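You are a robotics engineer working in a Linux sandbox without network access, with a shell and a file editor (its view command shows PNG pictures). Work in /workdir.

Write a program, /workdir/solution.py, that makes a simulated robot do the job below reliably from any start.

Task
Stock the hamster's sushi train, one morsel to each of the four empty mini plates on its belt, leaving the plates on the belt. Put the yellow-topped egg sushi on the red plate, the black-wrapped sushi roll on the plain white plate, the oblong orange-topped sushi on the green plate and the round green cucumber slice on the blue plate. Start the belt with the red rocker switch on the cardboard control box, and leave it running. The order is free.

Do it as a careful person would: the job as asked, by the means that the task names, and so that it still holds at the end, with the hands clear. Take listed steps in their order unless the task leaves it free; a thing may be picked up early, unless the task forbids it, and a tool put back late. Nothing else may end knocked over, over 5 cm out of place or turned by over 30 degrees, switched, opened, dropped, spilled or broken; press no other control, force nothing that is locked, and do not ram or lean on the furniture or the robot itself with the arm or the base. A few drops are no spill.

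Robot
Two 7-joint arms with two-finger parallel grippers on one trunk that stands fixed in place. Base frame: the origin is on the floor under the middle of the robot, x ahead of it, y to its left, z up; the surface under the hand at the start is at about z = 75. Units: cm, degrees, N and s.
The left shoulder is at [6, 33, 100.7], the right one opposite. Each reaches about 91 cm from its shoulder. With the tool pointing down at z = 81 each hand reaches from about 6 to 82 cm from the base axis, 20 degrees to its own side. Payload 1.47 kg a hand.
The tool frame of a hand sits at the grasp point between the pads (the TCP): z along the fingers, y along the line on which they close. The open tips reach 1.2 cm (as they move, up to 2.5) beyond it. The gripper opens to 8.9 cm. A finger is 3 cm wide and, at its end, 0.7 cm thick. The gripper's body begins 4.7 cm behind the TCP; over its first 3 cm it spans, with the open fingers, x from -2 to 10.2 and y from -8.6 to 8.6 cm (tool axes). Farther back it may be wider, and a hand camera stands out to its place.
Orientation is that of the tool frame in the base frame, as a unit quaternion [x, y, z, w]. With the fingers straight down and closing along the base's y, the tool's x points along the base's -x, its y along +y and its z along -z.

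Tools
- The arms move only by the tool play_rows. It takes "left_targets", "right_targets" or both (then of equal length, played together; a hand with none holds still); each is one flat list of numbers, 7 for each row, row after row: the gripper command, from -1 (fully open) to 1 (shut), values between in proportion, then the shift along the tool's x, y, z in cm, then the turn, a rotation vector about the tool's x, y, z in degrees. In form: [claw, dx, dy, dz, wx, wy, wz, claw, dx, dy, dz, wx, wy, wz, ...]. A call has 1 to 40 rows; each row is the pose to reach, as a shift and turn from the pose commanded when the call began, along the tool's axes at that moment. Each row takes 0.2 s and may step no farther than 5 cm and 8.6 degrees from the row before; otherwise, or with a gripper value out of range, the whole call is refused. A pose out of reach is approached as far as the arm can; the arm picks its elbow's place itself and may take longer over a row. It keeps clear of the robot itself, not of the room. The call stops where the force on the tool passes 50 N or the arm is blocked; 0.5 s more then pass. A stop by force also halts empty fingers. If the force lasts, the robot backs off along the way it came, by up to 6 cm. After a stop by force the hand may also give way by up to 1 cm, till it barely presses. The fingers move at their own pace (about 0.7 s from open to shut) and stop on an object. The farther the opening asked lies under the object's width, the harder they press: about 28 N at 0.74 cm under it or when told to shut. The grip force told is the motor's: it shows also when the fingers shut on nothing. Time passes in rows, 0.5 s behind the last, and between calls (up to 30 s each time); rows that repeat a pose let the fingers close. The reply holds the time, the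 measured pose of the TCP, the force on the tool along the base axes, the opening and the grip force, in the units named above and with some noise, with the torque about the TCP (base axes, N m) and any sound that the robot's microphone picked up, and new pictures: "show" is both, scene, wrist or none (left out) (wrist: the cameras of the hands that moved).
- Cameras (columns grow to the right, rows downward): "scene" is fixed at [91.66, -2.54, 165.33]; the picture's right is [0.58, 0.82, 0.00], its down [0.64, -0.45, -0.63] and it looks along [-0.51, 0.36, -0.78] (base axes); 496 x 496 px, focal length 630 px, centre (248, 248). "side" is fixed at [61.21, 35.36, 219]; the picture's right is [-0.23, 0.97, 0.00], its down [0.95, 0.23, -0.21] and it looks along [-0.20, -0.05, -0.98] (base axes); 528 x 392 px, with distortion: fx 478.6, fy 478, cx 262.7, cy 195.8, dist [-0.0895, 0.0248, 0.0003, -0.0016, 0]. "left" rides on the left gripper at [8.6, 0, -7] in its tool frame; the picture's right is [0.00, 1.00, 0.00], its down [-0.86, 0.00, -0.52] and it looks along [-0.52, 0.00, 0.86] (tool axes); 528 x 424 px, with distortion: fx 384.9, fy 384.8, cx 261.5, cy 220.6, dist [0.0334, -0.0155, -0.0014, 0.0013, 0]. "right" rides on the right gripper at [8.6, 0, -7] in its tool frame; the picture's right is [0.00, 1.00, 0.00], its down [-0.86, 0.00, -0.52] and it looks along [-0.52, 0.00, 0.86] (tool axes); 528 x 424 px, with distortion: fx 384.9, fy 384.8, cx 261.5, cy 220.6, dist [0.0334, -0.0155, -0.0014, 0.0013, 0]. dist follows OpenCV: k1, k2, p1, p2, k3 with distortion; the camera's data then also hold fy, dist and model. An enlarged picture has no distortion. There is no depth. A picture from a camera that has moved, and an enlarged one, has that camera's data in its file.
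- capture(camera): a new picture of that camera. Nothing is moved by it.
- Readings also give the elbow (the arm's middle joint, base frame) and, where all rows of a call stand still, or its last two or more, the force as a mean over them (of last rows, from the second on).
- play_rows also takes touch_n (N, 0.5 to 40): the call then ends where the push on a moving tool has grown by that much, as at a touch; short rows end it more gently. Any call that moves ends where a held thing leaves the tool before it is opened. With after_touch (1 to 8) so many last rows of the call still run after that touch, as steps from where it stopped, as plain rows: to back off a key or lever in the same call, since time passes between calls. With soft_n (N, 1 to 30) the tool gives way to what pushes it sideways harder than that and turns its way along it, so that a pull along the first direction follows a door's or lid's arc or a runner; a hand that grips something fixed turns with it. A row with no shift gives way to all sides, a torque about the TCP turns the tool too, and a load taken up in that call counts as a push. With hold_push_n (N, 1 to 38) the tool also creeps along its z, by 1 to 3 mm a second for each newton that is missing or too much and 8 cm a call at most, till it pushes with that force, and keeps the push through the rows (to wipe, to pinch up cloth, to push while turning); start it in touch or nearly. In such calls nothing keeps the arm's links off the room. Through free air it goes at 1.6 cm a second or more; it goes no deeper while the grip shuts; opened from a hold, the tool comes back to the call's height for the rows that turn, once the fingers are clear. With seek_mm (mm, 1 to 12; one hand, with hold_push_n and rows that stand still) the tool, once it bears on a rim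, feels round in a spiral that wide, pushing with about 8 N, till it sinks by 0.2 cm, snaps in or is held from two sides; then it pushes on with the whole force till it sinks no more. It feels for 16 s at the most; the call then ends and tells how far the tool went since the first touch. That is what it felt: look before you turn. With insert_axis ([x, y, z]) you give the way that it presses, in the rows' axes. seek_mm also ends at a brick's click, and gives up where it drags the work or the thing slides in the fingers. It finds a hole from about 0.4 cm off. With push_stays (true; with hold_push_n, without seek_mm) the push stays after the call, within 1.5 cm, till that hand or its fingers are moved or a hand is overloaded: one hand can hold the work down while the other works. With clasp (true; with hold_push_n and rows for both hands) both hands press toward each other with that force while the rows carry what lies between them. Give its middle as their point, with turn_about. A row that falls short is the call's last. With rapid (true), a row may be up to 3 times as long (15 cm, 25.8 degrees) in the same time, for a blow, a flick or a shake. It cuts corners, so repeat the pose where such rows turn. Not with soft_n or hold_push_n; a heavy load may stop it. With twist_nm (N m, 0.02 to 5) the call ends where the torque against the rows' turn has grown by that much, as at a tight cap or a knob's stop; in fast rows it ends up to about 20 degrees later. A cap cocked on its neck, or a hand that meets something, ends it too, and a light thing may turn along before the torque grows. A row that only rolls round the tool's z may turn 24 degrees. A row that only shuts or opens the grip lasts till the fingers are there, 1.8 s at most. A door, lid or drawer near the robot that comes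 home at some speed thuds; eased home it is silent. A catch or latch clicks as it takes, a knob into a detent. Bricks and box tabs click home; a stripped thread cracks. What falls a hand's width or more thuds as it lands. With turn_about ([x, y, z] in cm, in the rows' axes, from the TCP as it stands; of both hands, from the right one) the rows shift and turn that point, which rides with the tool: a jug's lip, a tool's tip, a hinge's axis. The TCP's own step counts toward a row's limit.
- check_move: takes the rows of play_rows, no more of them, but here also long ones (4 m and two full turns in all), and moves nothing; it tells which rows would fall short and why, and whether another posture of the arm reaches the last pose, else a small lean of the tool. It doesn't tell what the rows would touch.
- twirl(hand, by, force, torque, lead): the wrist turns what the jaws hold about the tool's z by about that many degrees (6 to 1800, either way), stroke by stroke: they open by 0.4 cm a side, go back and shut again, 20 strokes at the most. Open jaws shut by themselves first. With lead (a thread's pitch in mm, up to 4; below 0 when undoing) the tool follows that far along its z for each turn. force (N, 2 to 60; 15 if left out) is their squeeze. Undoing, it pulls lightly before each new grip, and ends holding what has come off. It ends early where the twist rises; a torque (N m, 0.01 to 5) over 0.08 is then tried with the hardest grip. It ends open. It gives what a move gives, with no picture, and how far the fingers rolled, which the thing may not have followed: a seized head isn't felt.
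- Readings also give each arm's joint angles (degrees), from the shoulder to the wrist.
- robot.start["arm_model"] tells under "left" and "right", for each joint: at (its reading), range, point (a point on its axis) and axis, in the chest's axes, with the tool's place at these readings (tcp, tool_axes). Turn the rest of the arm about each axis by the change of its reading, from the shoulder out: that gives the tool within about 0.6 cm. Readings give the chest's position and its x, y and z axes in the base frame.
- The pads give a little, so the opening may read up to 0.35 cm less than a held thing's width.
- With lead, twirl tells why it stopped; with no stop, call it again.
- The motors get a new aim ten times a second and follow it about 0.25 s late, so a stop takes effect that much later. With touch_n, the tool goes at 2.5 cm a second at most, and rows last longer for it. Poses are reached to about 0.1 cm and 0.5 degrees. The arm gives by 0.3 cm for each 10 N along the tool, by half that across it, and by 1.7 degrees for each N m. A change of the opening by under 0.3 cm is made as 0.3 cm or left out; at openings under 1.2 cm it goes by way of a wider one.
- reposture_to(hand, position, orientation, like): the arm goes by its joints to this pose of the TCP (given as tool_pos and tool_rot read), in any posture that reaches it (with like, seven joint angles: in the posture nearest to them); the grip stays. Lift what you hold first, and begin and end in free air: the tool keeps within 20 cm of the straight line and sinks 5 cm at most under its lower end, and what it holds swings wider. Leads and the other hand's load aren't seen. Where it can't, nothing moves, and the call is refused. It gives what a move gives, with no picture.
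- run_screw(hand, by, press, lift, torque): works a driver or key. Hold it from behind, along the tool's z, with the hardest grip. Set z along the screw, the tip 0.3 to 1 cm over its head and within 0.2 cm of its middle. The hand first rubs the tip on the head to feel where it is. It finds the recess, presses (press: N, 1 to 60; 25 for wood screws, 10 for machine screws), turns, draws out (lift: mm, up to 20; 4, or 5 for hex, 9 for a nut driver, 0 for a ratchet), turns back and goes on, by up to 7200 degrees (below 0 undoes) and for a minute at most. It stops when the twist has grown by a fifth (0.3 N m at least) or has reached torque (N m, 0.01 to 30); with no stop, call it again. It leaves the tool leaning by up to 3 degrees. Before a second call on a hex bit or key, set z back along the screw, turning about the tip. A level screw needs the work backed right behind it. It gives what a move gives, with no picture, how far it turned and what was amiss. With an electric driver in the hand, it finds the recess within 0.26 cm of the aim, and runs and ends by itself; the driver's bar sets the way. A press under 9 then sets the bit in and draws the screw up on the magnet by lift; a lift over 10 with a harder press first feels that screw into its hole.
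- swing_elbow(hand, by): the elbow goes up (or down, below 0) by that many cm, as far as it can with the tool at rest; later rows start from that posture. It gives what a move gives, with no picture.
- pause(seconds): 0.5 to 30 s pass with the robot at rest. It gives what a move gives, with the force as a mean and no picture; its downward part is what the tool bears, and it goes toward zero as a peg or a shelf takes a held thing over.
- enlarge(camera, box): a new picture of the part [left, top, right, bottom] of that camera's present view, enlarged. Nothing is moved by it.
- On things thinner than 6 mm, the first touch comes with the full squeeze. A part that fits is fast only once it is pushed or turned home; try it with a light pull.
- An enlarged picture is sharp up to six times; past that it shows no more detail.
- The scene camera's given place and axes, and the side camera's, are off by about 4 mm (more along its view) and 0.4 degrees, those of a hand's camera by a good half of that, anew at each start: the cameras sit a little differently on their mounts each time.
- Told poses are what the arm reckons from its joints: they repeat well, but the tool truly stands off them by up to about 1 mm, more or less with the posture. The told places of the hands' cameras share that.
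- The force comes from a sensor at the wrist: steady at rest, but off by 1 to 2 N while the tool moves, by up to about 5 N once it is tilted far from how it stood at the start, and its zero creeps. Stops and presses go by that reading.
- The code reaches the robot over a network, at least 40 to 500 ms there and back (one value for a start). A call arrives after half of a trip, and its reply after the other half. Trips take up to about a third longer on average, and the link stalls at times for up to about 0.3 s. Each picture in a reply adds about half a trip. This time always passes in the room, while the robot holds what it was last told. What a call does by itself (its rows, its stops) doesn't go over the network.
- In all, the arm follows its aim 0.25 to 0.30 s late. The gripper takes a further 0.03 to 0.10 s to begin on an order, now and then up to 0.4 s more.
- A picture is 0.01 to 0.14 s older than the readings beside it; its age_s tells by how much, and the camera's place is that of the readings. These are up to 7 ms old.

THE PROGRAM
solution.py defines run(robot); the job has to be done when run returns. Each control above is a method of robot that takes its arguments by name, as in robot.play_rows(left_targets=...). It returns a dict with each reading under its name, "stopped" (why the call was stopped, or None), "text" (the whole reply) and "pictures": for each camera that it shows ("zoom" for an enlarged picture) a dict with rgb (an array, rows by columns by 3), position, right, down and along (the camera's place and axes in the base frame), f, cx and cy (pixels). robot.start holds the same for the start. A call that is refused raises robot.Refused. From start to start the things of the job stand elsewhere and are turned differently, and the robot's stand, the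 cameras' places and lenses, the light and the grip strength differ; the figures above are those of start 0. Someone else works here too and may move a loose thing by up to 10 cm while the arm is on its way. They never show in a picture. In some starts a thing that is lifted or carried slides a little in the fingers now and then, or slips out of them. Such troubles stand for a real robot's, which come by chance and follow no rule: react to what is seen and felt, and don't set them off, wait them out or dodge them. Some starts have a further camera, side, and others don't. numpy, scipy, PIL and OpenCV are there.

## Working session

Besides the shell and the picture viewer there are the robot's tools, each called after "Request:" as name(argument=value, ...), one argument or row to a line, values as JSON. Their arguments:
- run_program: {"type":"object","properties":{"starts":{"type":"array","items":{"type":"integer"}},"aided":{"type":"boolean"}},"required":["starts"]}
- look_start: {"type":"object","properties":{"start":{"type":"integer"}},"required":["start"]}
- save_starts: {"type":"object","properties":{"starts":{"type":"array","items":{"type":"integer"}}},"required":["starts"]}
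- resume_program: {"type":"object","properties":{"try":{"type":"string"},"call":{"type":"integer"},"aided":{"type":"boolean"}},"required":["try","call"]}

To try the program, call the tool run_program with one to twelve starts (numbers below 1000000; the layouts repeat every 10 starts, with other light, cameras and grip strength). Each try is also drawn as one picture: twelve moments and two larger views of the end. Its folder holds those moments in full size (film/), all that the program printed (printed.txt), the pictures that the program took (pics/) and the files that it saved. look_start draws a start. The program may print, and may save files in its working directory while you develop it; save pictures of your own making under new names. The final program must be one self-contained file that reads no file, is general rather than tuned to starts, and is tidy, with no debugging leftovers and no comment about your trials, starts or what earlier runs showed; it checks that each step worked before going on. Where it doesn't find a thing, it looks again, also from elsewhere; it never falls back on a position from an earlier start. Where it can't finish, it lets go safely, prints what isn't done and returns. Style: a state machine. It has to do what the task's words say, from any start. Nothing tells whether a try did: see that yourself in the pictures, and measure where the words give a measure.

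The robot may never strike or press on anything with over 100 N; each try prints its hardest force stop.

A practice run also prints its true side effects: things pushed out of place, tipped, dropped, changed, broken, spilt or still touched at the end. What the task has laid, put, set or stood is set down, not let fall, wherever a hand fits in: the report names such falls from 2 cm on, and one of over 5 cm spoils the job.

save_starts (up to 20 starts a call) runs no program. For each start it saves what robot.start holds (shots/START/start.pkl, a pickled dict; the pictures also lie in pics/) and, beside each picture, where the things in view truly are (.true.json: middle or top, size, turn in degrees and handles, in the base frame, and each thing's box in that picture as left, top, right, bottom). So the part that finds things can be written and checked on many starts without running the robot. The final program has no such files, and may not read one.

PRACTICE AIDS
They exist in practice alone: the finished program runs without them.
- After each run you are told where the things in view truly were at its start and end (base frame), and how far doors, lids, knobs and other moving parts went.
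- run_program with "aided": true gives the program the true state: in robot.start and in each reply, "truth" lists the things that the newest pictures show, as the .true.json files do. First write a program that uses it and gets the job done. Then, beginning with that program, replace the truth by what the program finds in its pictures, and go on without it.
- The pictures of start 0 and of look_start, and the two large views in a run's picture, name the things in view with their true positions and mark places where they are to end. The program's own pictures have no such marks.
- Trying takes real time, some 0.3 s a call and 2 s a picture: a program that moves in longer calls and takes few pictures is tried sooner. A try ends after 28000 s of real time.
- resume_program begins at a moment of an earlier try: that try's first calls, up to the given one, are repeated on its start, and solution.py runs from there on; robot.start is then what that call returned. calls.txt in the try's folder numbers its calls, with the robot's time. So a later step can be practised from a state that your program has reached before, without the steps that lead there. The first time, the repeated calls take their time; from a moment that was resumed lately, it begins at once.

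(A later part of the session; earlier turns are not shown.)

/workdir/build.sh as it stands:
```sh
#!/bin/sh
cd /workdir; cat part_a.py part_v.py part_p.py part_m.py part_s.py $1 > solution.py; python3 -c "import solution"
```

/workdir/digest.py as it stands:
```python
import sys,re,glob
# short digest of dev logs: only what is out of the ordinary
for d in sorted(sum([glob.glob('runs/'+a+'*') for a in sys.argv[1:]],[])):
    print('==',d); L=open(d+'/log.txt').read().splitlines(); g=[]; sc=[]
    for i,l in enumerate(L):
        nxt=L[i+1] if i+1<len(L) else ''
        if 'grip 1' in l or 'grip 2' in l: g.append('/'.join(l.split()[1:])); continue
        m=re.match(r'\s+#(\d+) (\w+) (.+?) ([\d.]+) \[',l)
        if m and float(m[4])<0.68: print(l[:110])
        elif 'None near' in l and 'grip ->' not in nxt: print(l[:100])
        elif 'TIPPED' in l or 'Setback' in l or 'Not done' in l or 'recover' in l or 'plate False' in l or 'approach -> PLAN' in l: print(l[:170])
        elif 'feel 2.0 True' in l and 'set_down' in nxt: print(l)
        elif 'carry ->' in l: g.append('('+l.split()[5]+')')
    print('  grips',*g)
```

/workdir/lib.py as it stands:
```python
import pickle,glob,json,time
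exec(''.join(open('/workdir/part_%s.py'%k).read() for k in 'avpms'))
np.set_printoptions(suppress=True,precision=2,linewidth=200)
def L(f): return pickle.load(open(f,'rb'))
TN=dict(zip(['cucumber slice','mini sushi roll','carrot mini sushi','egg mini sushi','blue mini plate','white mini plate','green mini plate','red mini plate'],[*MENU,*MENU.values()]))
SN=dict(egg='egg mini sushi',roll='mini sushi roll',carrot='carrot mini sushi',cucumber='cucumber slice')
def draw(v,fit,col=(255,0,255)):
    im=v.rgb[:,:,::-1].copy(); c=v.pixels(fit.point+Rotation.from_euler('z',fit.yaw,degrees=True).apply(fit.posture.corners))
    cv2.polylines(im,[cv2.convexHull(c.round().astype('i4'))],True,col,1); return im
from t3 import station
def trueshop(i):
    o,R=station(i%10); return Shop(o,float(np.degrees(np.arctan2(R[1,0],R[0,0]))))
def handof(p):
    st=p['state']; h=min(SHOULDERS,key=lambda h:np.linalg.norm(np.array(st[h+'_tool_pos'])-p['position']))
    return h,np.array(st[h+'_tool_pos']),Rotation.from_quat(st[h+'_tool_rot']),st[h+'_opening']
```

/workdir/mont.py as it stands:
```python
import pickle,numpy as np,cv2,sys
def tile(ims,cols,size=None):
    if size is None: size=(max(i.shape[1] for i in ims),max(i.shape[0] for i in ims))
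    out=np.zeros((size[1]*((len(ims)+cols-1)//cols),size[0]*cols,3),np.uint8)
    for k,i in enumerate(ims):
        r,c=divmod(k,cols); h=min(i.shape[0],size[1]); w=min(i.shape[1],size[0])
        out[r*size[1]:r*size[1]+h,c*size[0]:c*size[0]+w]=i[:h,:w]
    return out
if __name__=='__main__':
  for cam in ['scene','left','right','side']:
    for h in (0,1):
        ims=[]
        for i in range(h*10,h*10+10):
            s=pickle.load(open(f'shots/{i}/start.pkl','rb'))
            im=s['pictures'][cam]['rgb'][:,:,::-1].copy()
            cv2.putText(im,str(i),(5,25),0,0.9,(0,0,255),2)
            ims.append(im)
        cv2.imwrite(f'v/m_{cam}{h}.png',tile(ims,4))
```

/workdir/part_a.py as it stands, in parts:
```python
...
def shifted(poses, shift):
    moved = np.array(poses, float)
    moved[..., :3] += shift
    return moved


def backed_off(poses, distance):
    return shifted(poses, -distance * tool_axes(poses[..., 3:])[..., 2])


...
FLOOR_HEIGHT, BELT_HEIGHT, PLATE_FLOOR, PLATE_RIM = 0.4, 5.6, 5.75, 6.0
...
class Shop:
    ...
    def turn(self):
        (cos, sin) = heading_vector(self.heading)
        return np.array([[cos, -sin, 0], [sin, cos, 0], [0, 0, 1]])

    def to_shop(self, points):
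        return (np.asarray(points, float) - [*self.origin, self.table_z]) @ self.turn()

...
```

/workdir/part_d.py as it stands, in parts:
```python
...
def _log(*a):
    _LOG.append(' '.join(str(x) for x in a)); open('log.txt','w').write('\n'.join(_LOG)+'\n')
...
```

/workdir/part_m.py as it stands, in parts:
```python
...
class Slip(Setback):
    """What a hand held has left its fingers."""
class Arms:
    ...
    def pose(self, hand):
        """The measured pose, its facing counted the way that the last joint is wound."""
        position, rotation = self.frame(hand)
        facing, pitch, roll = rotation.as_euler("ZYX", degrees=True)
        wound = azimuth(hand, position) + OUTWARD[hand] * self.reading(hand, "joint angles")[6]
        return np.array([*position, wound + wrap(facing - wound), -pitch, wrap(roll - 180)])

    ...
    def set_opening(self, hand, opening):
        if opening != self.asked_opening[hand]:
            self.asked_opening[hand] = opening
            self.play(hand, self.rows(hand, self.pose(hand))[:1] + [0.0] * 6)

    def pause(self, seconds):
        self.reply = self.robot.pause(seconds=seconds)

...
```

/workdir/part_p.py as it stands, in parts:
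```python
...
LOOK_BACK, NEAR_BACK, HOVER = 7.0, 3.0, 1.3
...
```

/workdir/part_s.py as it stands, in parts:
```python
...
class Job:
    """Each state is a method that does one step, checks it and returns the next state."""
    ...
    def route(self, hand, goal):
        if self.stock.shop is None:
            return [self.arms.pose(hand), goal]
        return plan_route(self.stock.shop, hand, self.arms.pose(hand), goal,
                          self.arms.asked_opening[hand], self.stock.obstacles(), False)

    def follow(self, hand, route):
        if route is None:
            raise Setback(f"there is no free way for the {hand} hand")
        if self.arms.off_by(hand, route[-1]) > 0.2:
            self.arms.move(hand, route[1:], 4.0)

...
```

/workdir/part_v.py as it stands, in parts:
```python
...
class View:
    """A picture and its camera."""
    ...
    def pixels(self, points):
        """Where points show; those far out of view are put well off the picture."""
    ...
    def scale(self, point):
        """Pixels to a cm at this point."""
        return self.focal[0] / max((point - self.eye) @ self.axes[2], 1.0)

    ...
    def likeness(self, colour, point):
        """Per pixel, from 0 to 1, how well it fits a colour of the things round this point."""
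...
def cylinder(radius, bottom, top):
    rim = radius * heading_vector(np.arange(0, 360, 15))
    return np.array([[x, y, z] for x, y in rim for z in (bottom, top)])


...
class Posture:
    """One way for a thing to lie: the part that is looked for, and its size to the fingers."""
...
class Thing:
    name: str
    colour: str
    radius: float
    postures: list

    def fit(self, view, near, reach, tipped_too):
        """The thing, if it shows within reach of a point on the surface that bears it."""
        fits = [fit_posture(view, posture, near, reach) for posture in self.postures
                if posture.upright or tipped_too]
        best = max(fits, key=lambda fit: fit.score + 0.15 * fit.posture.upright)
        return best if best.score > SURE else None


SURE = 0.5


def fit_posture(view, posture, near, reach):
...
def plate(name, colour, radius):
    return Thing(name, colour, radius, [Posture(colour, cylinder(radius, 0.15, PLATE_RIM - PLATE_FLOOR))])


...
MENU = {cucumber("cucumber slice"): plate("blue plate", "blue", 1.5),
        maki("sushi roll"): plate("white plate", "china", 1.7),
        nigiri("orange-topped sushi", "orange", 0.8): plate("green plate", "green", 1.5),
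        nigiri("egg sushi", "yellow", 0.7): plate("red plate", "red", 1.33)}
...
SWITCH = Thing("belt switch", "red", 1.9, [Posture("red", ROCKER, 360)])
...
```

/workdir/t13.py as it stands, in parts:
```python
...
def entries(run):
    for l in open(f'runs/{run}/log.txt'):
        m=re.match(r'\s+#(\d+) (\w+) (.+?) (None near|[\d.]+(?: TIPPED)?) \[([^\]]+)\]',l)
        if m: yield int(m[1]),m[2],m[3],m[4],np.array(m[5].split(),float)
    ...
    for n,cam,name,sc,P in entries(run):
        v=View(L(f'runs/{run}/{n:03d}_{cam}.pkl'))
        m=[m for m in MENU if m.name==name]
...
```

Request:
run_program(
  starts=[22,25,27,28,29,30],
)

```text
start 22: the program ran to its end; ended at 231 s after 173 calls; force stops 0; side effects: none; picture: runs/013_start22/film.png
truly, at the start (base frame, cm): egg mini sushi middle [51.8, 14.4, 75.5], turned -123.0 degrees; red mini plate middle [74.7, 32.1, 80.8], turned -82.0 degrees; mini sushi roll middle [37.9, 35.0, 75.5], turned -83.0 degrees; white mini plate middle [74.8, 38.5, 80.8], turned -90.0 degrees; carrot mini sushi middle [35.6, 26.0, 75.5], turned 81.0 degrees; green mini plate middle [75.0, 43.0, 80.8], turned -90.0 degrees; cucumber slice middle [53.7, 8.1, 75.2], turned -127.0 degrees; blue mini plate middle [78.8, 27.2, 80.8], turned -90.0 degrees; belt switch middle [66.2, 11.8, 79.8], turned to -11.0 degrees (shut -11.0, open 11.0); direction lever middle [65.4, 1.0, 81.4], turned to -24.0 degrees (shut -24.0, open 24.0); speed dial middle [66.2, 6.3, 80.2], turned to 0.0 degrees (shut -120.0, open 120.0); lantern switch middle [66.2, -3.0, 79.8], turned to -11.0 degrees (shut -11.0, open 11.0); lap reset button middle [71.4, -1.6, 81.4], slid to -0.0 (shut 0.0, open 0.2); water dish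 middle [65.0, -12.0, 76.5], turned -90.0 degrees; cardboard mini stool middle [68.6, 45.4, 77.0], turned -88.0 degrees; dried chicken shred middle [74.7, 46.6, 80.9], turned -42.0 degrees
truly, at the end (base frame, cm): egg mini sushi middle [77.8, 27.1, 81.4], turned -124.0 degrees; red mini plate middle [77.9, 27.2, 80.8], turned -16.0 degrees; mini sushi roll middle [74.7, 32.6, 81.3], turned -61.0 degrees; white mini plate middle [74.8, 32.6, 80.8], turned -89.0 degrees; carrot mini sushi middle [75.0, 37.1, 81.4], turned -179.0 degrees; green mini plate middle [75.0, 37.0, 80.8], turned -90.0 degrees; cucumber slice middle [84.0, 29.1, 81.1], turned -70.0 degrees; blue mini plate middle [84.1, 29.0, 80.8], turned -23.0 degrees; belt switch middle [66.2, 11.8, 79.8], turned to 11.0 degrees (shut -11.0, open 11.0)
truly, parts that move: belt switch turns from -11 (shut) to 11 (open) degrees: -11 at the start, -11 to 11 on the way, 11 at the end; direction lever turns from -24 (shut) to 24 (open) degrees: -24 at the start, -24 to -24 on the way, -24 at the end; speed dial turns from -120 (shut) to 120 (open) degrees: 0 at the start, 0 to 0 on the way, 0 at the end; lantern switch turns from -11 (shut) to 11 (open) degrees: -11 at the start, -11 to -11 on the way, -11 at the end; lap reset button slides from 0 (shut) to 2 (open) mm: -0 at the start, -0 to -0 on the way, -0 at the end

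start 25: the program ran to its end; ended at 215 s after 160 calls; force stops 0; side effects: none; picture: runs/013_start25/film.png
truly, at the start (base frame, cm): egg mini sushi middle [43.7, 21.6, 75.5], turned -17.0 degrees; red mini plate middle [79.7, 37.1, 80.8], turned -82.0 degrees; mini sushi roll middle [41.8, 29.8, 75.5], turned 67.0 degrees; white mini plate middle [79.8, 43.6, 80.8], turned -90.0 degrees; carrot mini sushi middle [48.0, 39.6, 75.5], turned 114.0 degrees; green mini plate middle [80.0, 48.0, 80.8], turned -90.0 degrees; cucumber slice middle [54.0, 35.9, 75.2], turned -100.0 degrees; blue mini plate middle [83.8, 32.2, 80.8], turned -90.0 degrees; belt switch middle [71.2, 16.8, 79.8], turned to -11.0 degrees (shut -11.0, open 11.0); direction lever middle [70.4, 6.1, 81.4], turned to -24.0 degrees (shut -24.0, open 24.0); lantern switch middle [71.2, 2.0, 79.8], turned to -11.0 degrees (shut -11.0, open 11.0); speed dial middle [71.2, 11.3, 80.2], turned to 0.0 degrees (shut -120.0, open 120.0); water dish middle [70.0, -7.0, 76.5], turned -90.0 degrees; lap reset button middle [76.4, 3.4, 81.4], slid to -0.0 (shut 0.0, open 0.2); sponge middle [70.0, -18.0, 76.6]; cardboard mini stool middle [73.6, 50.4, 77.0], turned -88.0 degrees
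truly, at the end (base frame, cm): egg mini sushi middle [83.1, 32.4, 81.4], turned -83.0 degrees; red mini plate middle [83.1, 32.2, 80.8], turned -15.0 degrees; mini sushi roll middle [79.8, 37.6, 81.3], turned 156.0 degrees; white mini plate middle [79.8, 37.6, 80.8], turned -89.0 degrees; carrot mini sushi middle [80.0, 42.0, 81.4], turned -180.0 degrees; green mini plate middle [80.0, 42.0, 80.8], turned -90.0 degrees; cucumber slice middle [89.1, 34.0, 81.1], turned -74.0 degrees; blue mini plate middle [89.0, 34.0, 80.8], turned -24.0 degrees; belt switch middle [71.2, 16.8, 79.8], turned to 11.0 degrees (shut -11.0, open 11.0)
truly, parts that move: belt switch turns from -11 (shut) to 11 (open) degrees: -11 at the start, -11 to 11 on the way, 11 at the end; direction lever turns from -24 (shut) to 24 (open) degrees: -24 at the start, -24 to -24 on the way, -24 at the end; lantern switch turns from -11 (shut) to 11 (open) degrees: -11 at the start, -11 to -11 on the way, -11 at the end; speed dial turns from -120 (shut) to 120 (open) degrees: 0 at the start, 0 to 0 on the way, 0 at the end; lap reset button slides from 0 (shut) to 2 (open) mm: -0 at the start, -0 to -0 on the way, -0 at the end

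start 27: the program ran to its end; ended at 258 s after 163 calls; force stops 0; side effects: none; picture: runs/013_start27/film.png
truly, at the start (base frame, cm): egg mini sushi middle [43.9, -2.8, 75.5], turned -63.0 degrees; red mini plate middle [69.7, 27.1, 80.8], turned -82.0 degrees; mini sushi roll middle [38.9, 15.0, 75.5], turned 53.0 degrees; white mini plate middle [69.8, 33.5, 80.8], turned -90.0 degrees; carrot mini sushi middle [44.5, 51.5, 75.5], turned -18.0 degrees; green mini plate middle [70.0, 38.0, 80.8], turned -90.0 degrees; cucumber slice middle [44.3, 23.8, 75.2], turned -67.0 degrees; blue mini plate middle [73.8, 22.2, 80.8], turned -90.0 degrees; belt switch middle [61.2, 6.8, 79.8], turned to -11.0 degrees (shut -11.0, open 11.0); direction lever middle [60.4, -4.0, 81.4], turned to -24.0 degrees (shut -24.0, open 24.0); speed dial middle [61.2, 1.3, 80.2], turned to 0.0 degrees (shut -120.0, open 120.0); lantern switch middle [61.2, -8.0, 79.8], turned to -11.0 degrees (shut -11.0, open 11.0); lap reset button middle [66.4, -6.6, 81.4], slid to -0.0 (shut 0.0, open 0.2); water dish middle [60.0, -17.0, 76.5], turned -90.0 degrees; sponge middle [60.0, -28.0, 76.6]; dusting brush middle [78.0, 0.2, 83.1], turned -91.0 degrees
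truly, at the end (base frame, cm): egg mini sushi middle [80.3, 27.8, 81.4], turned 159.0 degrees; red mini plate middle [80.4, 27.7, 80.8], turned 96.0 degrees; mini sushi roll middle [77.3, 22.3, 81.3], turned -141.0 degrees; white mini plate middle [77.3, 22.4, 80.8], turned 27.0 degrees; carrot mini sushi middle [72.9, 22.5, 81.4], turned 97.0 degrees; green mini plate middle [72.9, 22.5, 80.8], turned -23.0 degrees; cucumber slice middle [80.0, 34.6, 81.1], turned 97.0 degrees; blue mini plate middle [80.1, 34.6, 80.8], turned 15.0 degrees; belt switch middle [61.2, 6.8, 79.8], turned to 11.0 degrees (shut -11.0, open 11.0)
truly, parts that move: belt switch turns from -11 (shut) to 11 (open) degrees: -11 at the start, -11 to 11 on the way, 11 at the end; direction lever turns from -24 (shut) to 24 (open) degrees: -24 at the start, -24 to -24 on the way, -24 at the end; speed dial turns from -120 (shut) to 120 (open) degrees: 0 at the start, 0 to 0 on the way, 0 at the end; lantern switch turns from -11 (shut) to 11 (open) degrees: -11 at the start, -11 to -11 on the way, -11 at the end; lap reset button slides from 0 (shut) to 2 (open) mm: -0 at the start, -0 to -0 on the way, -0 at the end

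start 28: the program ran to its end; ended at 236 s after 162 calls; force stops 0; side effects: none; picture: runs/013_start28/film.png
truly, at the start (base frame, cm): egg mini sushi middle [50.8, 49.4, 75.5], turned 82.0 degrees; red mini plate middle [66.7, 60.6, 80.8], turned -123.0 degrees; mini sushi roll middle [50.9, 44.3, 75.5], turned -130.0 degrees; white mini plate middle [61.0, 66.1, 80.8], turned -45.0 degrees; carrot mini sushi middle [30.8, 38.8, 75.5], turned -165.0 degrees; green mini plate middle [58.0, 69.3, 80.8], turned -45.0 degrees; cucumber slice middle [48.9, 23.2, 75.2], turned 161.0 degrees; blue mini plate middle [71.8, 60.8, 80.8], turned -45.0 degrees; belt switch middle [73.8, 41.0, 79.8], turned to -11.0 degrees (shut -11.0, open 11.0); cardboard mini stool middle [51.7, 66.5, 77.0], turned -43.0 degrees; cardboard mini crate middle [58.2, 62.5, 76.3], turned -9.0 degrees; white mini saucer middle [55.2, 65.9, 75.7], turned -45.0 degrees; dried chicken shred middle [55.2, 71.7, 80.9], turned 3.0 degrees; chequered mini plate middle [55.2, 71.7, 80.8], turned -25.0 degrees
truly, at the end (base frame, cm): egg mini sushi middle [74.4, 64.8, 81.4], turned 145.0 degrees; red mini plate middle [74.5, 64.8, 80.8], turned -8.0 degrees; mini sushi roll middle [69.0, 60.1, 81.3], turned -106.0 degrees; white mini plate middle [69.0, 60.0, 80.8], turned -2.0 degrees; carrot mini sushi middle [65.1, 62.0, 81.4], turned -148.0 degrees; green mini plate middle [65.2, 62.1, 80.8], turned -44.0 degrees; cucumber slice middle [72.1, 69.4, 81.1], turned -175.0 degrees; blue mini plate middle [72.1, 69.4, 80.8], turned 59.0 degrees; belt switch middle [73.8, 41.1, 79.8], turned to 11.0 degrees (shut -11.0, open 11.0); food tray middle [33.2, 81.6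, 76.1], turned -45.0 degrees; broccoli floret middle [34.1, 85.0, 76.6], turned -44.0 degrees; broccoli floret middle [38.3, 80.1, 76.6], turned -53.0 degrees; wooden board middle [16.6, 98.6, 75.6], turned -43.0 degrees
truly, parts that move: belt switch turns from -11 (shut) to 11 (open) degrees: -11 at the start, -11 to 11 on the way, 11 at the end; speed dial turns from -120 (shut) to 120 (open) degrees: 0 at the start, 0 to 0 on the way, 0 at the end; direction lever turns from -24 (shut) to 24 (open) degrees: -24 at the start, -24 to -24 on the way, -24 at the end; lantern switch turns from -11 (shut) to 11 (open) degrees: -11 at the start, -11 to -11 on the way, -11 at the end; lap reset button slides from 0 (shut) to 2 (open) mm: -0 at the start, -0 to -0 on the way, -0 at the end

start 29: the program ran to its end; ended at 213 s after 164 calls; force stops 0; side effects: none; picture: runs/013_start29/film.png
truly, at the start (base frame, cm): egg mini sushi middle [44.9, 40.8, 75.5], turned -93.0 degrees; red mini plate middle [70.0, 29.8, 80.8], turned 38.0 degrees; mini sushi roll middle [33.9, 40.5, 75.5], turned 175.0 degrees; white mini plate middle [69.8, 33.5, 80.8], turned -90.0 degrees; carrot mini sushi middle [45.3, 56.9, 75.5], turned 147.0 degrees; green mini plate middle [70.0, 38.0, 80.8], turned -90.0 degrees; cucumber slice middle [47.4, -8.2, 75.2], turned -125.0 degrees; blue mini plate middle [73.8, 22.2, 80.8], turned -90.0 degrees; belt switch middle [61.2, 6.8, 79.8], turned to -11.0 degrees (shut -11.0, open 11.0); direction lever middle [60.4, -4.0, 81.4], turned to -24.0 degrees (shut -24.0, open 24.0); speed dial middle [61.2, 1.3, 80.2], turned to 0.0 degrees (shut -120.0, open 120.0); lantern switch middle [61.2, -8.0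, 79.8], turned to -11.0 degrees (shut -11.0, open 11.0); lap reset button middle [66.4, -6.6, 81.4], slid to -0.0 (shut 0.0, open 0.2); water dish middle [60.0, -17.0, 76.5], turned -90.0 degrees; dusting brush middle [78.0, 0.2, 83.1], turned -91.0 degrees; brush pot middle [78.0, 2.0, 79.3], turned -90.0 degrees
truly, at the end (base frame, cm): egg mini sushi middle [71.7, 23.3, 81.4], turned -99.0 degrees; red mini plate middle [71.8, 23.2, 80.8], turned 87.0 degrees; mini sushi roll middle [69.9, 26.3, 81.3], turned 156.0 degrees; white mini plate middle [69.9, 26.3, 80.8], turned -81.0 degrees; carrot mini sushi middle [69.8, 30.8, 81.4], turned -148.0 degrees; green mini plate middle [70.0, 30.8, 80.8], turned -89.0 degrees; cucumber slice middle [79.5, 25.1, 81.1], turned 46.0 degrees; blue mini plate middle [79.7, 25.1, 80.8], turned -9.0 degrees; belt switch middle [61.2, 6.8, 79.8], turned to 11.0 degrees (shut -11.0, open 11.0)
truly, parts that move: belt switch turns from -11 (shut) to 11 (open) degrees: -11 at the start, -11 to 11 on the way, 11 at the end; direction lever turns from -24 (shut) to 24 (open) degrees: -24 at the start, -24 to -24 on the way, -24 at the end; speed dial turns from -120 (shut) to 120 (open) degrees: 0 at the start, 0 to 0 on the way, 0 at the end; lantern switch turns from -11 (shut) to 11 (open) degrees: -11 at the start, -11 to -11 on the way, -11 at the end; lap reset button slides from 0 (shut) to 2 (open) mm: -0 at the start, -0 to -0 on the way, -0 at the end

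start 30: the program ran to its end; ended at 302 s after 188 calls; force stops 0; side effects: none; picture: runs/013_start30/film.png
truly, at the start (base frame, cm): egg mini sushi middle [39.6, 50.0, 75.5], turned -78.0 degrees; red mini plate middle [64.7, 42.1, 80.8], turned -82.0 degrees; mini sushi roll middle [32.6, 47.1, 75.5], turned 55.0 degrees; white mini plate middle [64.8, 48.6, 80.8], turned -90.0 degrees; carrot mini sushi middle [46.4, 59.9, 75.5], turned -41.0 degrees; green mini plate middle [65.0, 53.0, 80.8], turned -90.0 degrees; cucumber slice middle [26.6, 5.0, 75.2], turned 130.0 degrees; blue mini plate middle [70.4, 37.1, 80.8], turned -167.0 degrees; belt switch middle [56.2, 21.8, 79.8], turned to -11.0 degrees (shut -11.0, open 11.0); direction lever middle [55.4, 11.1, 81.4], turned to -24.0 degrees (shut -24.0, open 24.0); lantern switch middle [56.2, 7.0, 79.8], turned to -11.0 degrees (shut -11.0, open 11.0); speed dial middle [56.2, 16.3, 80.2], turned to 0.0 degrees (shut -120.0, open 120.0); lap reset button middle [61.4, 8.4, 81.4], slid to -0.0 (shut 0.0, open 0.2); water dish middle [55.0, -2.0, 76.5], turned -90.0 degrees; cardboard mini stool middle [58.6, 55.4, 77.0], turned -88.0 degrees; cardboard mini crate middle [60.4, 48.0, 76.3], turned -54.0 degrees
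truly, at the end (base frame, cm): egg mini sushi middle [75.4, 43.9, 81.4], turned -9.0 degrees; red mini plate middle [75.4, 44.0, 80.8], turned 99.0 degrees; mini sushi roll middle [73.2, 38.1, 81.3], turned 174.0 degrees; white mini plate middle [73.3, 38.0, 80.8], turned 40.0 degrees; carrot mini sushi middle [69.0, 37.0, 81.4], turned -100.0 degrees; green mini plate middle [69.1, 37.1, 80.8], turned -10.0 degrees; cucumber slice middle [75.0, 52.5, 81.1], turned 106.0 degrees; blue mini plate middle [75.0, 52.5, 80.8], turned -81.0 degrees; belt switch middle [56.2, 21.8, 79.8], turned to 11.0 degrees (shut -11.0, open 11.0)
truly, parts that move: belt switch turns from -11 (shut) to 11 (open) degrees: -11 at the start, -11 to 11 on the way, 11 at the end; direction lever turns from -24 (shut) to 24 (open) degrees: -24 at the start, -24 to -24 on the way, -24 at the end; lantern switch turns from -11 (shut) to 11 (open) degrees: -11 at the start, -11 to -11 on the way, -11 at the end; speed dial turns from -120 (shut) to 120 (open) degrees: 0 at the start, 0 to 0 on the way, 0 at the end; lap reset button slides from 0 (shut) to 2 (open) mm: -0 at the start, -0 to -0 on the way, -0 at the end
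```

```bash
cd /workdir && python3 digest.py 013; grep -h "feel 22" runs/013*/log.txt
```

```text
== runs/013_start22
       #5 left white plate 0.64 [74.93 38.54 80.75] yaw 0 d [ 0.09 -0.12]
       #21 left white plate 0.58 [74.93 38.61 80.75] yaw 0 d [0.   0.07]
       #24 left orange-topped sushi None near [35.68 26.12 75.  ]
       #26 left orange-topped sushi None near [39.42 21.61 75.  ]
  104 approach -> PLAN 
       #39 left cucumber slice None near [78.92 27.21 80.75]
  grips 1.83/1.85/1.45 (1.0) 1.35/1.4/1.20 (0.6) 1.05/1.12/0.85 (0.8) 1.05/1.04/0.70 (0.9)
== runs/013_start25
       #5 left white plate 0.65 [80.11 43.6  80.75] yaw 0 d [ 0.12 -0.15]
       #21 left white plate 0.67 [80.06 43.57 80.75] yaw 0 d [-0.05 -0.03]
       #33 left cucumber slice None near [84.01 32.18 80.75]
  grips 1.83/1.83/1.20 (1.2) 1.35/1.36/0.75 (1.0) 1.05/1.13/1.00 (0.9) 1.05/1.13/1.10 (0.4)
== runs/013_start27
       #17 left cucumber slice 0.64 [73.81 22.24 80.75] yaw 0 d [-0.03 -0.01]
       #33 left cucumber slice None near [73.84 22.25 80.75]
  grips 1.83/1.88/0.60 (0.4) 1.35/1.39/0.45 1.34/1.39/0.20 1.33/1.32/1.30 (1.4) 1.05/1.06/0.75 (1.2) 1.05/1.09/0.65 (0.7)
== runs/013_start28
       #5 left white plate 0.65 [61.07 66.07 80.75] yaw 0 d [0.01 0.15]
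       feel 2.0 True above goal -0.03 [0.1, 0.3, 0.4]
       #21 left white plate 0.55 [61.   66.04 80.75] yaw 0 d [-0.07 -0.02]
       #26 left green plate 0.56 [57.99 69.25 80.75] yaw 0 d [-0.05 -0.11]
       #33 left cucumber slice None near [71.9  60.71 80.75]
  grips 1.83/1.88/1.15 (1.1) 1.35/1.4/0.25 1.34/1.4/0.20 1.33/1.32/1.05 (0.9) 1.05/1.04/0.85 (0.8) 1.05/1.08/0.85 (1.1)
== runs/013_start29
       #5 left white plate 0.65 [69.92 33.59 80.75] yaw 0 d [0.09 0.11]
       #7 left red plate 0.62 [70.09 29.81 80.75] yaw 0 d [ 0.28 -0.08]
       feel 2.0 True above goal -0.02 [-0.2, -0.2, 0.1]
       #26 left green plate 0.66 [70.03 38.06 80.75] yaw 0 d [-0.06 -0.02]
       #31 left red plate 0.65 [70.09 29.86 80.75] yaw 0 d [-0.    0.05]
       #33 left cucumber slice None near [73.8  22.29 80.75]
  grips 1.83/1.89/1.10 (0.9) 1.35/1.41/0.45 1.34/1.41/0.25 1.33/1.35/0.60 (0.7) 1.05/1.08/0.45 1.04/1.11/0.70 (0.4) 1.05/1.05/0.90 (0.8)
== runs/013_start30
       #17 left cucumber slice None near [70.39 37.16 80.75]
       #18 left cucumber slice None near [70.39 37.16 80.75]
       #21 left sushi roll None near [32.65 47.14 75.  ]
  106 approach -> PLAN 
       #40 left cucumber slice None near [70.39 37.16 80.75]
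  grips 1.83/1.85/1.35 (2.0) 1.35/1.4/0.90 (1.2) 1.05/1.12/0.35 1.04/1.04/0.95 (1.1) 1.05/1.09/0.50 (1.2)
       feel 22 True above goal 2.93 [-1.2, 0.8, 2.8]
       feel 22 True above goal 2.98 [-0.7, 0.6, 3.4]
       feel 22 True above goal 2.82 [-1.1, 0.3, 3.3]
       feel 22 True above goal 3.04 [-1.7, 0.1, 2.8]
       feel 22 True above goal 2.99 [-1.1, 1.0, 2.0]
       feel 22 True above goal 2.95 [-1.2, 1.2, 3.2]
```

```bash
cd /workdir && grep -A9 "#24 left" runs/013_start22/log.txt | cut -c1-150; cat > t15.py <<'E'
from t13 import *
from mont import tile
import sys
a=[];b=[]
for spec in sys.argv[1:]:
    run,n=spec.split('#'); run=glob.glob(f'runs/{run[:3]}_start{run[3:]}')[0][5:]
    n,cam,name,sc,P=[e for e in entries(run) if e[0]==int(n)][0]
    th=[t for t in [*MENU,*MENU.values(),SWITCH] if t.name==name][0]
    v=View(L(f'runs/{run}/{n:03d}_{cam}.pkl')); f=fit_posture(v,th.postures[0],P,1.5)
    c=v.pixels(f.point); r=int(2.6*v.scale(P)); cut=lambda im:cv2.resize(cv2.getRectSubPix(im,(2*r,2*r),tuple(c)),(210,210),interpolation=cv2.INTER_AREA)
    a.append(cut(draw(v,f))); b.append(cut(cv2.cvtColor((v.likeness(th.postures[0].colour,P)*255).astype('u1'),cv2.COLOR_GRAY2BGR)))
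    cv2.putText(a[-1],'%s %.2f'%(spec,f.score),(3,14),0,0.45,(255,0,255),1)
rows=[]
for i in range(0,len(a),6): pad=[a[0]*0]*(6-len(a[i:i+6])); rows+=a[i:i+6]+pad+b[i:i+6]+pad
cv2.imwrite('v/a.png',tile(rows,6))
E
python3 t15.py 01322#5 01322#21 01328#21 01328#26 01329#7 01329#26 01133#17 01327#17 01330#17 01322#24 01322#26 01329#31
```

```text
       #24 left orange-topped sushi None near [35.68 26.12 75.  ]
       #26 left orange-topped sushi None near [39.42 21.61 75.  ]
  104 approach -> PLAN 
  104 plan -> FIND_MORSELS 
       #28 scene orange-topped sushi 0.88 [39.24 21.04 75.  ] yaw 78 d [ 0.22 -0.17]
  113 find_morsels -> PLAN 
  113 plan -> APPROACH orange-topped sushi left pick [  39.   21.   78. -103.   20.   -0.] place [75. 43. 84. -0. 20. -0.] plate True cost 5.4
       #29 left orange-topped sushi 0.87 [38.97 21.48 75.  ] yaw 80 d [-0.26  0.44]
       #30 left orange-topped sushi 0.90 [38.93 21.44 75.  ] yaw 80 d [-0.04 -0.04]
  122 approach -> GRIP 
```

View /workdir/v/a.png

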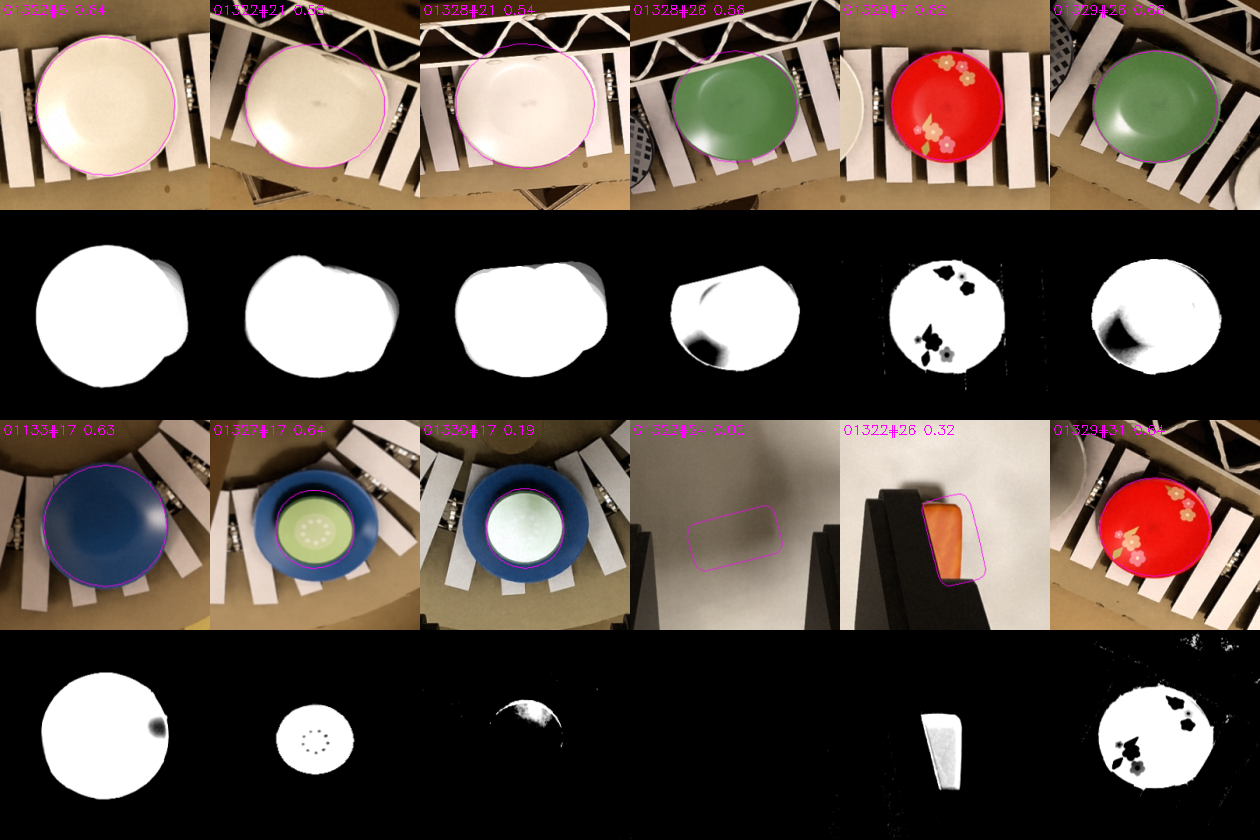

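```bash
cd /workdir && python3 - <<'E'
def sub(f,a,b):
    s=open(f).read(); assert s.count(a)==1,(f,a,s.count(a)); open(f,'w').write(s.replace(a,b))
sub('part_v.py','''    postures: list

''','''    postures: list
    sure: float = 0.5       # the score from which a fit counts

''')
sub('part_v.py','''        return best if best.score > SURE else None


SURE = 0.5
''','''        return best if best.score > self.sure else None
''')
sub('part_v.py','''    return Thing(name, colour, radius, [Posture(colour, cylinder(radius, 0.15, PLATE_RIM - PLATE_FLOOR))])''',
'''    rim = cylinder(radius, 0.15, PLATE_RIM - PLATE_FLOOR)
    return Thing(name, colour, radius, [Posture(colour, rim)], sure=0.42)''')
E
cat > part_f.py <<'E'

# ---- fault injection (practice only)
FAULTS={'cucumber slice':('drop',0.25,False),'sushi roll':('drop',0.45,True),'orange-topped sushi':('drop',0.55,False),'egg sushi':('drop',0.35,True)}
_TN={'cucumber slice':'cucumber slice','sushi roll':'mini sushi roll','orange-topped sushi':'carrot mini sushi','egg sushi':'egg mini sushi'}
def _truth(job,morsel):
    r=job.arms.robot.capture(camera=job.errand.hand); t=r.get('truth',[]); t=t['things'] if isinstance(t,dict) else t
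    r2=job.arms.robot.capture(camera='scene'); t2=r2.get('truth',[]); t2=t2['things'] if isinstance(t2,dict) else t2
    _log('   TRUTH',[{k:v for k,v in x.items() if k not in('box','size','name')} for x in list(t)+list(t2) if x['name']==_TN[morsel.name]][:1])
_carry=Job.carry
def _c(self):
    e=self.errand; f=FAULTS.pop(e.morsel.name,None)
    if f and f[0]=='drop':
        r=e.route(self.stock,self.arms.pose(e.hand),backed_off(e.place,LOOK_BACK))
        self.follow(e.hand,r[:max(3,int(len(r)*f[1]))]); w=self.arms.asked_opening[e.hand]
        self.arms.set_opening(e.hand,w+0.8); self.arms.pause(1); self.arms.set_opening(e.hand,w)
        _log('   FAULT drop at',self.stock.shop.to_shop(self.arms.pose(e.hand)[:3])); _truth(self,e.morsel)
        if f[2]: raise Slip('injected')
    if f and f[0]=='off':
        s=_carry(self); e.place=shifted(e.place,self.stock.shop.turn()@np.array(f[1],float)); _log('   FAULT off'); return s
    return _carry(self)
Job.carry=_c
E
cat part_d.py part_f.py > part_df.py; ./build.sh part_df.py; sed -i "s/elif 'TIPPED' in l or/elif 'FAULT' in l or 'TRUTH' in l or 'TIPPED' in l or/" digest.py
```

```text
(no output)
```

Request:
run_program(
  starts=[12,17],
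  aided=true,
)

```text
start 12: the program ran to its end; ended at 380 s after 311 calls; force stops 0; side effects: none; picture: runs/014_start12/film.png
truly, at the start (base frame, cm): egg mini sushi middle [51.8, 14.4, 75.5], turned -123.0 degrees; red mini plate middle [74.7, 32.1, 80.8], turned -82.0 degrees; mini sushi roll middle [37.9, 35.0, 75.5], turned -83.0 degrees; white mini plate middle [74.8, 38.5, 80.8], turned -90.0 degrees; carrot mini sushi middle [35.6, 26.0, 75.5], turned 81.0 degrees; green mini plate middle [75.0, 43.0, 80.8], turned -90.0 degrees; cucumber slice middle [53.7, 8.1, 75.2], turned -127.0 degrees; blue mini plate middle [78.8, 27.2, 80.8], turned -90.0 degrees; belt switch middle [66.2, 11.8, 79.8], turned to -11.0 degrees (shut -11.0, open 11.0); direction lever middle [65.4, 1.0, 81.4], turned to -24.0 degrees (shut -24.0, open 24.0); speed dial middle [66.2, 6.3, 80.2], turned to 0.0 degrees (shut -120.0, open 120.0); lantern switch middle [66.2, -3.0, 79.8], turned to -11.0 degrees (shut -11.0, open 11.0); lap reset button middle [71.4, -1.6, 81.4], slid to -0.0 (shut 0.0, open 0.2); water dish middle [65.0, -12.0, 76.5], turned -90.0 degrees; cardboard mini stool middle [68.6, 45.4, 77.0], turned -88.0 degrees; dried chicken shred middle [74.7, 46.6, 80.9], turned -42.0 degrees
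truly, at the end (base frame, cm): egg mini sushi middle [78.8, 26.8, 81.4], turned -123.0 degrees; red mini plate middle [78.8, 26.9, 80.8], turned -5.0 degrees; mini sushi roll middle [74.8, 31.5, 81.3], turned -47.0 degrees; white mini plate middle [74.9, 31.5, 80.8], turned -84.0 degrees; carrot mini sushi middle [74.8, 36.0, 81.4], turned -179.0 degrees; green mini plate middle [75.0, 36.0, 80.8], turned -89.0 degrees; cucumber slice middle [84.5, 29.9, 81.1], turned -42.0 degrees; blue mini plate middle [84.6, 29.9, 80.8], turned -12.0 degrees; belt switch middle [66.2, 11.8, 79.8], turned to 11.0 degrees (shut -11.0, open 11.0)
truly, parts that move: belt switch turns from -11 (shut) to 11 (open) degrees: -11 at the start, -11 to 11 on the way, 11 at the end; direction lever turns from -24 (shut) to 24 (open) degrees: -24 at the start, -24 to -24 on the way, -24 at the end; speed dial turns from -120 (shut) to 120 (open) degrees: 0 at the start, 0 to 0 on the way, 0 at the end; lantern switch turns from -11 (shut) to 11 (open) degrees: -11 at the start, -11 to -11 on the way, -11 at the end; lap reset button slides from 0 (shut) to 2 (open) mm: -0 at the start, -0 to -0 on the way, -0 at the end

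start 17: the program ran to its end; ended at 367 s after 303 calls; force stops 1, the hardest at 50 N; side effects: none; picture: runs/014_start17/film.png
truly, at the start (base frame, cm): egg mini sushi middle [43.9, -2.8, 75.5], turned -63.0 degrees; red mini plate middle [69.7, 27.1, 80.8], turned -82.0 degrees; mini sushi roll middle [38.9, 15.0, 75.5], turned 53.0 degrees; white mini plate middle [69.8, 33.5, 80.8], turned -90.0 degrees; carrot mini sushi middle [44.5, 51.5, 75.5], turned -18.0 degrees; green mini plate middle [70.0, 38.0, 80.8], turned -90.0 degrees; cucumber slice middle [44.3, 23.8, 75.2], turned -67.0 degrees; blue mini plate middle [73.8, 22.2, 80.8], turned -90.0 degrees; belt switch middle [61.2, 6.8, 79.8], turned to -11.0 degrees (shut -11.0, open 11.0); direction lever middle [60.4, -4.0, 81.4], turned to -24.0 degrees (shut -24.0, open 24.0); speed dial middle [61.2, 1.3, 80.2], turned to 0.0 degrees (shut -120.0, open 120.0); lantern switch middle [61.2, -8.0, 79.8], turned to -11.0 degrees (shut -11.0, open 11.0); lap reset button middle [66.4, -6.6, 81.4], slid to -0.0 (shut 0.0, open 0.2); water dish middle [60.0, -17.0, 76.5], turned -90.0 degrees; cardboard mini stool middle [63.6, 40.4, 77.0], turned -88.0 degrees; broccoli floret middle [63.7, 59.5, 76.6], turned -98.0 degrees
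truly, at the end (base frame, cm): egg mini sushi middle [69.9, 26.0, 81.4], turned -8.0 degrees; red mini plate middle [69.8, 26.0, 80.8], turned -72.0 degrees; mini sushi roll middle [69.8, 32.3, 81.3], turned 90.0 degrees; white mini plate middle [69.8, 32.4, 80.8], turned -90.0 degrees; carrot mini sushi middle [70.1, 36.9, 81.4], turned 31.0 degrees; green mini plate middle [70.0, 36.8, 80.8], turned -89.0 degrees; cucumber slice middle [74.9, 21.9, 81.1], turned -57.0 degrees; blue mini plate middle [74.9, 22.0, 80.8], turned -77.0 degrees; belt switch middle [61.2, 6.8, 79.8], turned to 11.0 degrees (shut -11.0, open 11.0)
truly, parts that move: belt switch turns from -11 (shut) to 11 (open) degrees: -11 at the start, -11 to 11 on the way, 11 at the end; direction lever turns from -24 (shut) to 24 (open) degrees: -24 at the start, -24 to -24 on the way, -24 at the end; speed dial turns from -120 (shut) to 120 (open) degrees: 0 at the start, 0 to 0 on the way, 0 at the end; lantern switch turns from -11 (shut) to 11 (open) degrees: -11 at the start, -11 to -11 on the way, -11 at the end; lap reset button slides from 0 (shut) to 2 (open) mm: -0 at the start, -0 to -0 on the way, -0 at the end
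```

```bash
cd /workdir && python3 digest.py 014 | cut -c1-200; grep -B7 -A8 "Setback.*force\|Setback.*arrive" runs/014_start17/log.txt | cut -c1-220
```

```text
== runs/014_start12
   FAULT drop at [-28.13 -25.46   5.65]
   TRUTH [{'centre': [52.0, 14.3, 76.3], 'yaw': -130.0, 'tilt': 0, 'foot_top_z': [76.1, 76.6]}]
       #17 left cucumber slice None near [78.8  27.27 80.75]
       #18 left cucumber slice None near [78.8  27.27 80.75]
       #19 left cucumber slice None near [78.8  27.27 80.75]
       #20 left cucumber slice None near [78.8  27.27 80.75]
   FAULT drop at [-27.21  -3.65   5.57]
   TRUTH [{'centre': [52.7, 36.5, 75.5], 'yaw': -73.0, 'tilt': 0, 'foot_top_z': [75.0, 76.1]}]
Setback in carry: injected
  149 recover -> PLAN 
   FAULT drop at [-24.87  -4.9    5.82]
   TRUTH [{'centre': [55.3, 35.0, 75.5], 'yaw': 133.0, 'tilt': 0, 'foot_top_z': [75.0, 76.1]}]
       #42 left orange-topped sushi None near [74.98 43.04 80.75]
       #43 left cucumber slice None near [78.81 27.29 80.75]
       #45 left orange-topped sushi None near [74.98 43.04 80.75]
       #47 left orange-topped sushi None near [74.98 43.04 80.75]
       #48 left orange-topped sushi None near [74.98 43.04 80.75]
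   FAULT drop at [-29.59 -14.98   5.89]
   TRUTH [{'centre': [50.2, 24.8, 75.5], 'yaw': -132.0, 'tilt': 0, 'foot_top_z': [75.0, 76.1]}]
Setback in carry: injected
  308 recover -> PLAN 
       #66 left cucumber slice None near [78.81 27.29 80.75]
  grips 1.83/1.8/4.50 (0.1) 1.83/1.84/0.60 (0.5) 1.35/1.4/0.70 1.35/1.4/0.30 1.34/1.32/0.80 (1.0) 1.05/1.08/0.60 (0.1) 1.05/1.12/0.45 1.04/1.04/1.55 (1.1) 1.05/1.08/0.60 1.05/1.08/0.55 (0.5)
== runs/014_start17
       #5 left white plate 0.66 [69.95 33.49 80.75] yaw 0 d [0.13 0.15]
   FAULT drop at [-27.1  -11.28   5.44]
   TRUTH [{'centre': [48.0, 23.5, 75.2], 'yaw': -60.0, 'tilt': 0, 'foot_top_z': [75.0, 75.5]}]
       #17 left cucumber slice None near [73.93 22.26 80.75]
       #18 left cucumber slice None near [73.93 22.26 80.75]
       #19 left cucumber slice None near [73.93 22.26 80.75]
       #20 left cucumber slice None near [73.93 22.26 80.75]
       #27 left cucumber slice 0.61 [73.79 22.09 80.75] yaw 0 d [-0.04 -0.18]
   FAULT drop at [-31.03  -3.17   5.63]
   TRUTH [{'centre': [44.0, 31.6, 75.5], 'yaw': 70.0, 'tilt': 0, 'foot_top_z': [75.0, 76.1]}]
Setback in carry: injected
  148 recover -> PLAN 
   FAULT drop at [-17.71   9.77   5.57]
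   TRUTH [{'centre': [57.3, 44.6, 76.1], 'yaw': 6.0, 'tilt': 0, 'foot_top_z': [75.6, 76.7]}]
       #42 left orange-topped sushi None near [70.09 38.03 80.75]
       #43 left cucumber slice None near [73.83 22.26 80.75]
       #45 left orange-topped sushi None near [70.09 38.03 80.75]
       #47 left orange-topped sushi None near [70.09 38.03 80.75]
       #48 left orange-topped sushi None near [70.09 38.03 80.75]
   FAULT drop at [-30.86 -22.71   5.64]
   TRUTH [{'centre': [44.3, 12.1, 75.5], 'yaw': -54.0, 'tilt': 0, 'foot_top_z': [75.0, 76.1]}]
Setback in carry: injected
  294 recover -> PLAN 
       #66 left cucumber slice None near [73.83 22.26 80.75]
  grips 1.83/1.83/1.25 (0.1) 1.83/1.83/1.30 (1.6) 1.35/1.35/0.65 1.35/1.41/0.95 (0.2) 1.05/1.11/0.75 (0.0) 1.05/1.08/0.55 (0.4) 1.05/1.11/0.75 1.05/1.05/1.05 (1.3)
```

```bash
cd /workdir && grep -n "feel" runs/014_start17/log.txt | cut -c1-120; grep -i "stop\|force" runs/014_start17/calls.txt runs/014_start17/printed.txt | head; sed -n '/TRUTH/,/set_down/p' runs/014_start12/log.txt | head -40 | cut -c1-150
```

```text
18:       feel 2.5 True above goal 0.97 [-0.1, 0.2, 0.4]
26:       feel 2.0 False above goal -0.06 [0.3, 0.2, 0.5]
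41:       feel 2.5 True above goal 0.96 [0.3, 0.0, 0.1]
47:       feel 2.0 False above goal 0.04 [0.2, 0.3, -0.2]
55:       feel 2.5 True above goal 0.93 [0.6, -0.2, 0.5]
62:       feel 10 False above goal 0.02 [0.3, 0.2, -0.2]
69:       feel 2.5 True above goal 0.92 [0.5, 0.2, 0.1]
75:       feel 2.0 False above goal -0.04 [0.3, -0.1, -0.1]
83:       feel 2.5 True above goal 0.95 [0.4, -0.3, 0.4]
91:       feel 2.0 False above goal -0.04 [0.4, -0.1, 0.4]
109:       feel 2.5 True above goal 1.16 [-0.3, 0.2, 0.0]
115:       feel 2.0 False above goal 0.06 [0.4, -0.2, 0.2]
123:       feel 2.5 True above goal 0.94 [0.0, -0.1, -0.3]
130:       feel 10 False above goal 0.08 [0.0, 0.0, -0.2]
137:       feel 2.5 True above goal 0.95 [-0.2, 0.1, 0.4]
143:       feel 2.0 False above goal -0.02 [0.1, 0.0, 0.1]
156:       feel 2.0 True above goal 0.66 [-0.3, 0.2, 0.0]
157:       feel 22 True above goal 2.95 [0.0, 0.5, 0.3]
   TRUTH [{'centre': [52.0, 14.3, 76.3], 'yaw': -130.0, 'tilt': 0, 'foot_top_z': [76.1, 76.6]}]
       #16 left blue plate 0.83 [78.8  27.27 80.75] yaw 0 d [ 0.06 -0.03]
   59 carry -> SET_DOWN 1.84 0.1 [ 19.  53. -15.  53.  -8.  68.  73.]
       feel 2.0 False above goal -0.04 [0.8, -0.2, 0.3]
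   65 set_down -> CHECK_PLACE 
   TRUTH [{'centre': [52.7, 36.5, 75.5], 'yaw': -73.0, 'tilt': 0, 'foot_top_z': [75.0, 76.1]}]
Setback in carry: injected
       feel 10 False above goal 0.06 [-0.1, 0.4, 0.0]
       #32 left sushi roll 0.78 [52.66 36.51 75.  ] yaw 0 d [-0.62 -0.19]
  149 recover -> PLAN 
  149 plan -> APPROACH sushi roll left pick [53. 37. 78. -0.  0. -0.] place [75. 39. 84. 20.  0.  0.] plate True cost 2.8
       #33 left sushi roll 0.79 [52.69 36.53 75.  ] yaw 0 d [0.03 0.02]
       #34 left sushi roll 0.79 [52.73 36.52 75.  ] yaw 0 d [ 0.04 -0.01]
  153 approach -> GRIP 
       feel 2.5 True above goal 0.95 [0.1, 0.3, 0.5]
       grip 1.35 1.4 0.30
       grip 1.34 1.32 0.80
       #35 left sushi roll None near [52.73 36.52 75.  ]
  166 grip -> CARRY 
       #36 left white plate 0.73 [74.87 38.6  80.75] yaw 0 d [ 0.05 -0.03]
  170 carry -> SET_DOWN 1.32 1.0 [-6. 52.  3. 50. -2. 78. 16.]
       feel 2.0 False above goal -0.02 [0.0, -0.1, 0.4]
  177 set_down -> CHECK_PLACE 
   TRUTH [{'centre': [55.3, 35.0, 75.5], 'yaw': 133.0, 'tilt': 0, 'foot_top_z': [75.0, 76.1]}]
       #41 left green plate 0.78 [74.98 43.04 80.75] yaw 0 d [-0.01 -0.05]
  214 carry -> SET_DOWN 1.04 0.1 [  8.  32. -21.  93.  22.  39. -23.]
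       feel 2.0 False above goal -0.06 [0.6, 0.2, 0.2]
  221 set_down -> CHECK_PLACE 
   TRUTH [{'centre': [50.2, 24.8, 75.5], 'yaw': -132.0, 'tilt': 0, 'foot_top_z': [75.0, 76.1]}]
Setback in carry: injected
       feel 10 False above goal -0.03 [0.6, -0.2, 0.3]
       #60 left egg sushi 0.90 [50.1  24.91 75.  ] yaw 45 d [0.04 0.01]
  308 recover -> PLAN 
  308 plan -> APPROACH egg sushi left pick [50. 25. 78. 45.  0.  0.] place [ 75.  32.  84. -20.   0.  -0.] plate True cost 1.9
       #61 left egg sushi 0.88 [50.14 24.93 75.  ] yaw 45 d [0.04 0.01]
       #62 left egg sushi 0.80 [50.15 24.96 75.  ] yaw 45 d [0.01 0.04]
  312 approach -> GRIP 
       feel 2.5 True above goal 0.94 [0.2, -0.3, 0.8]
       grip 1.05 1.08 0.55
       #63 left egg sushi None near [50.15 24.96 75.  ]
```

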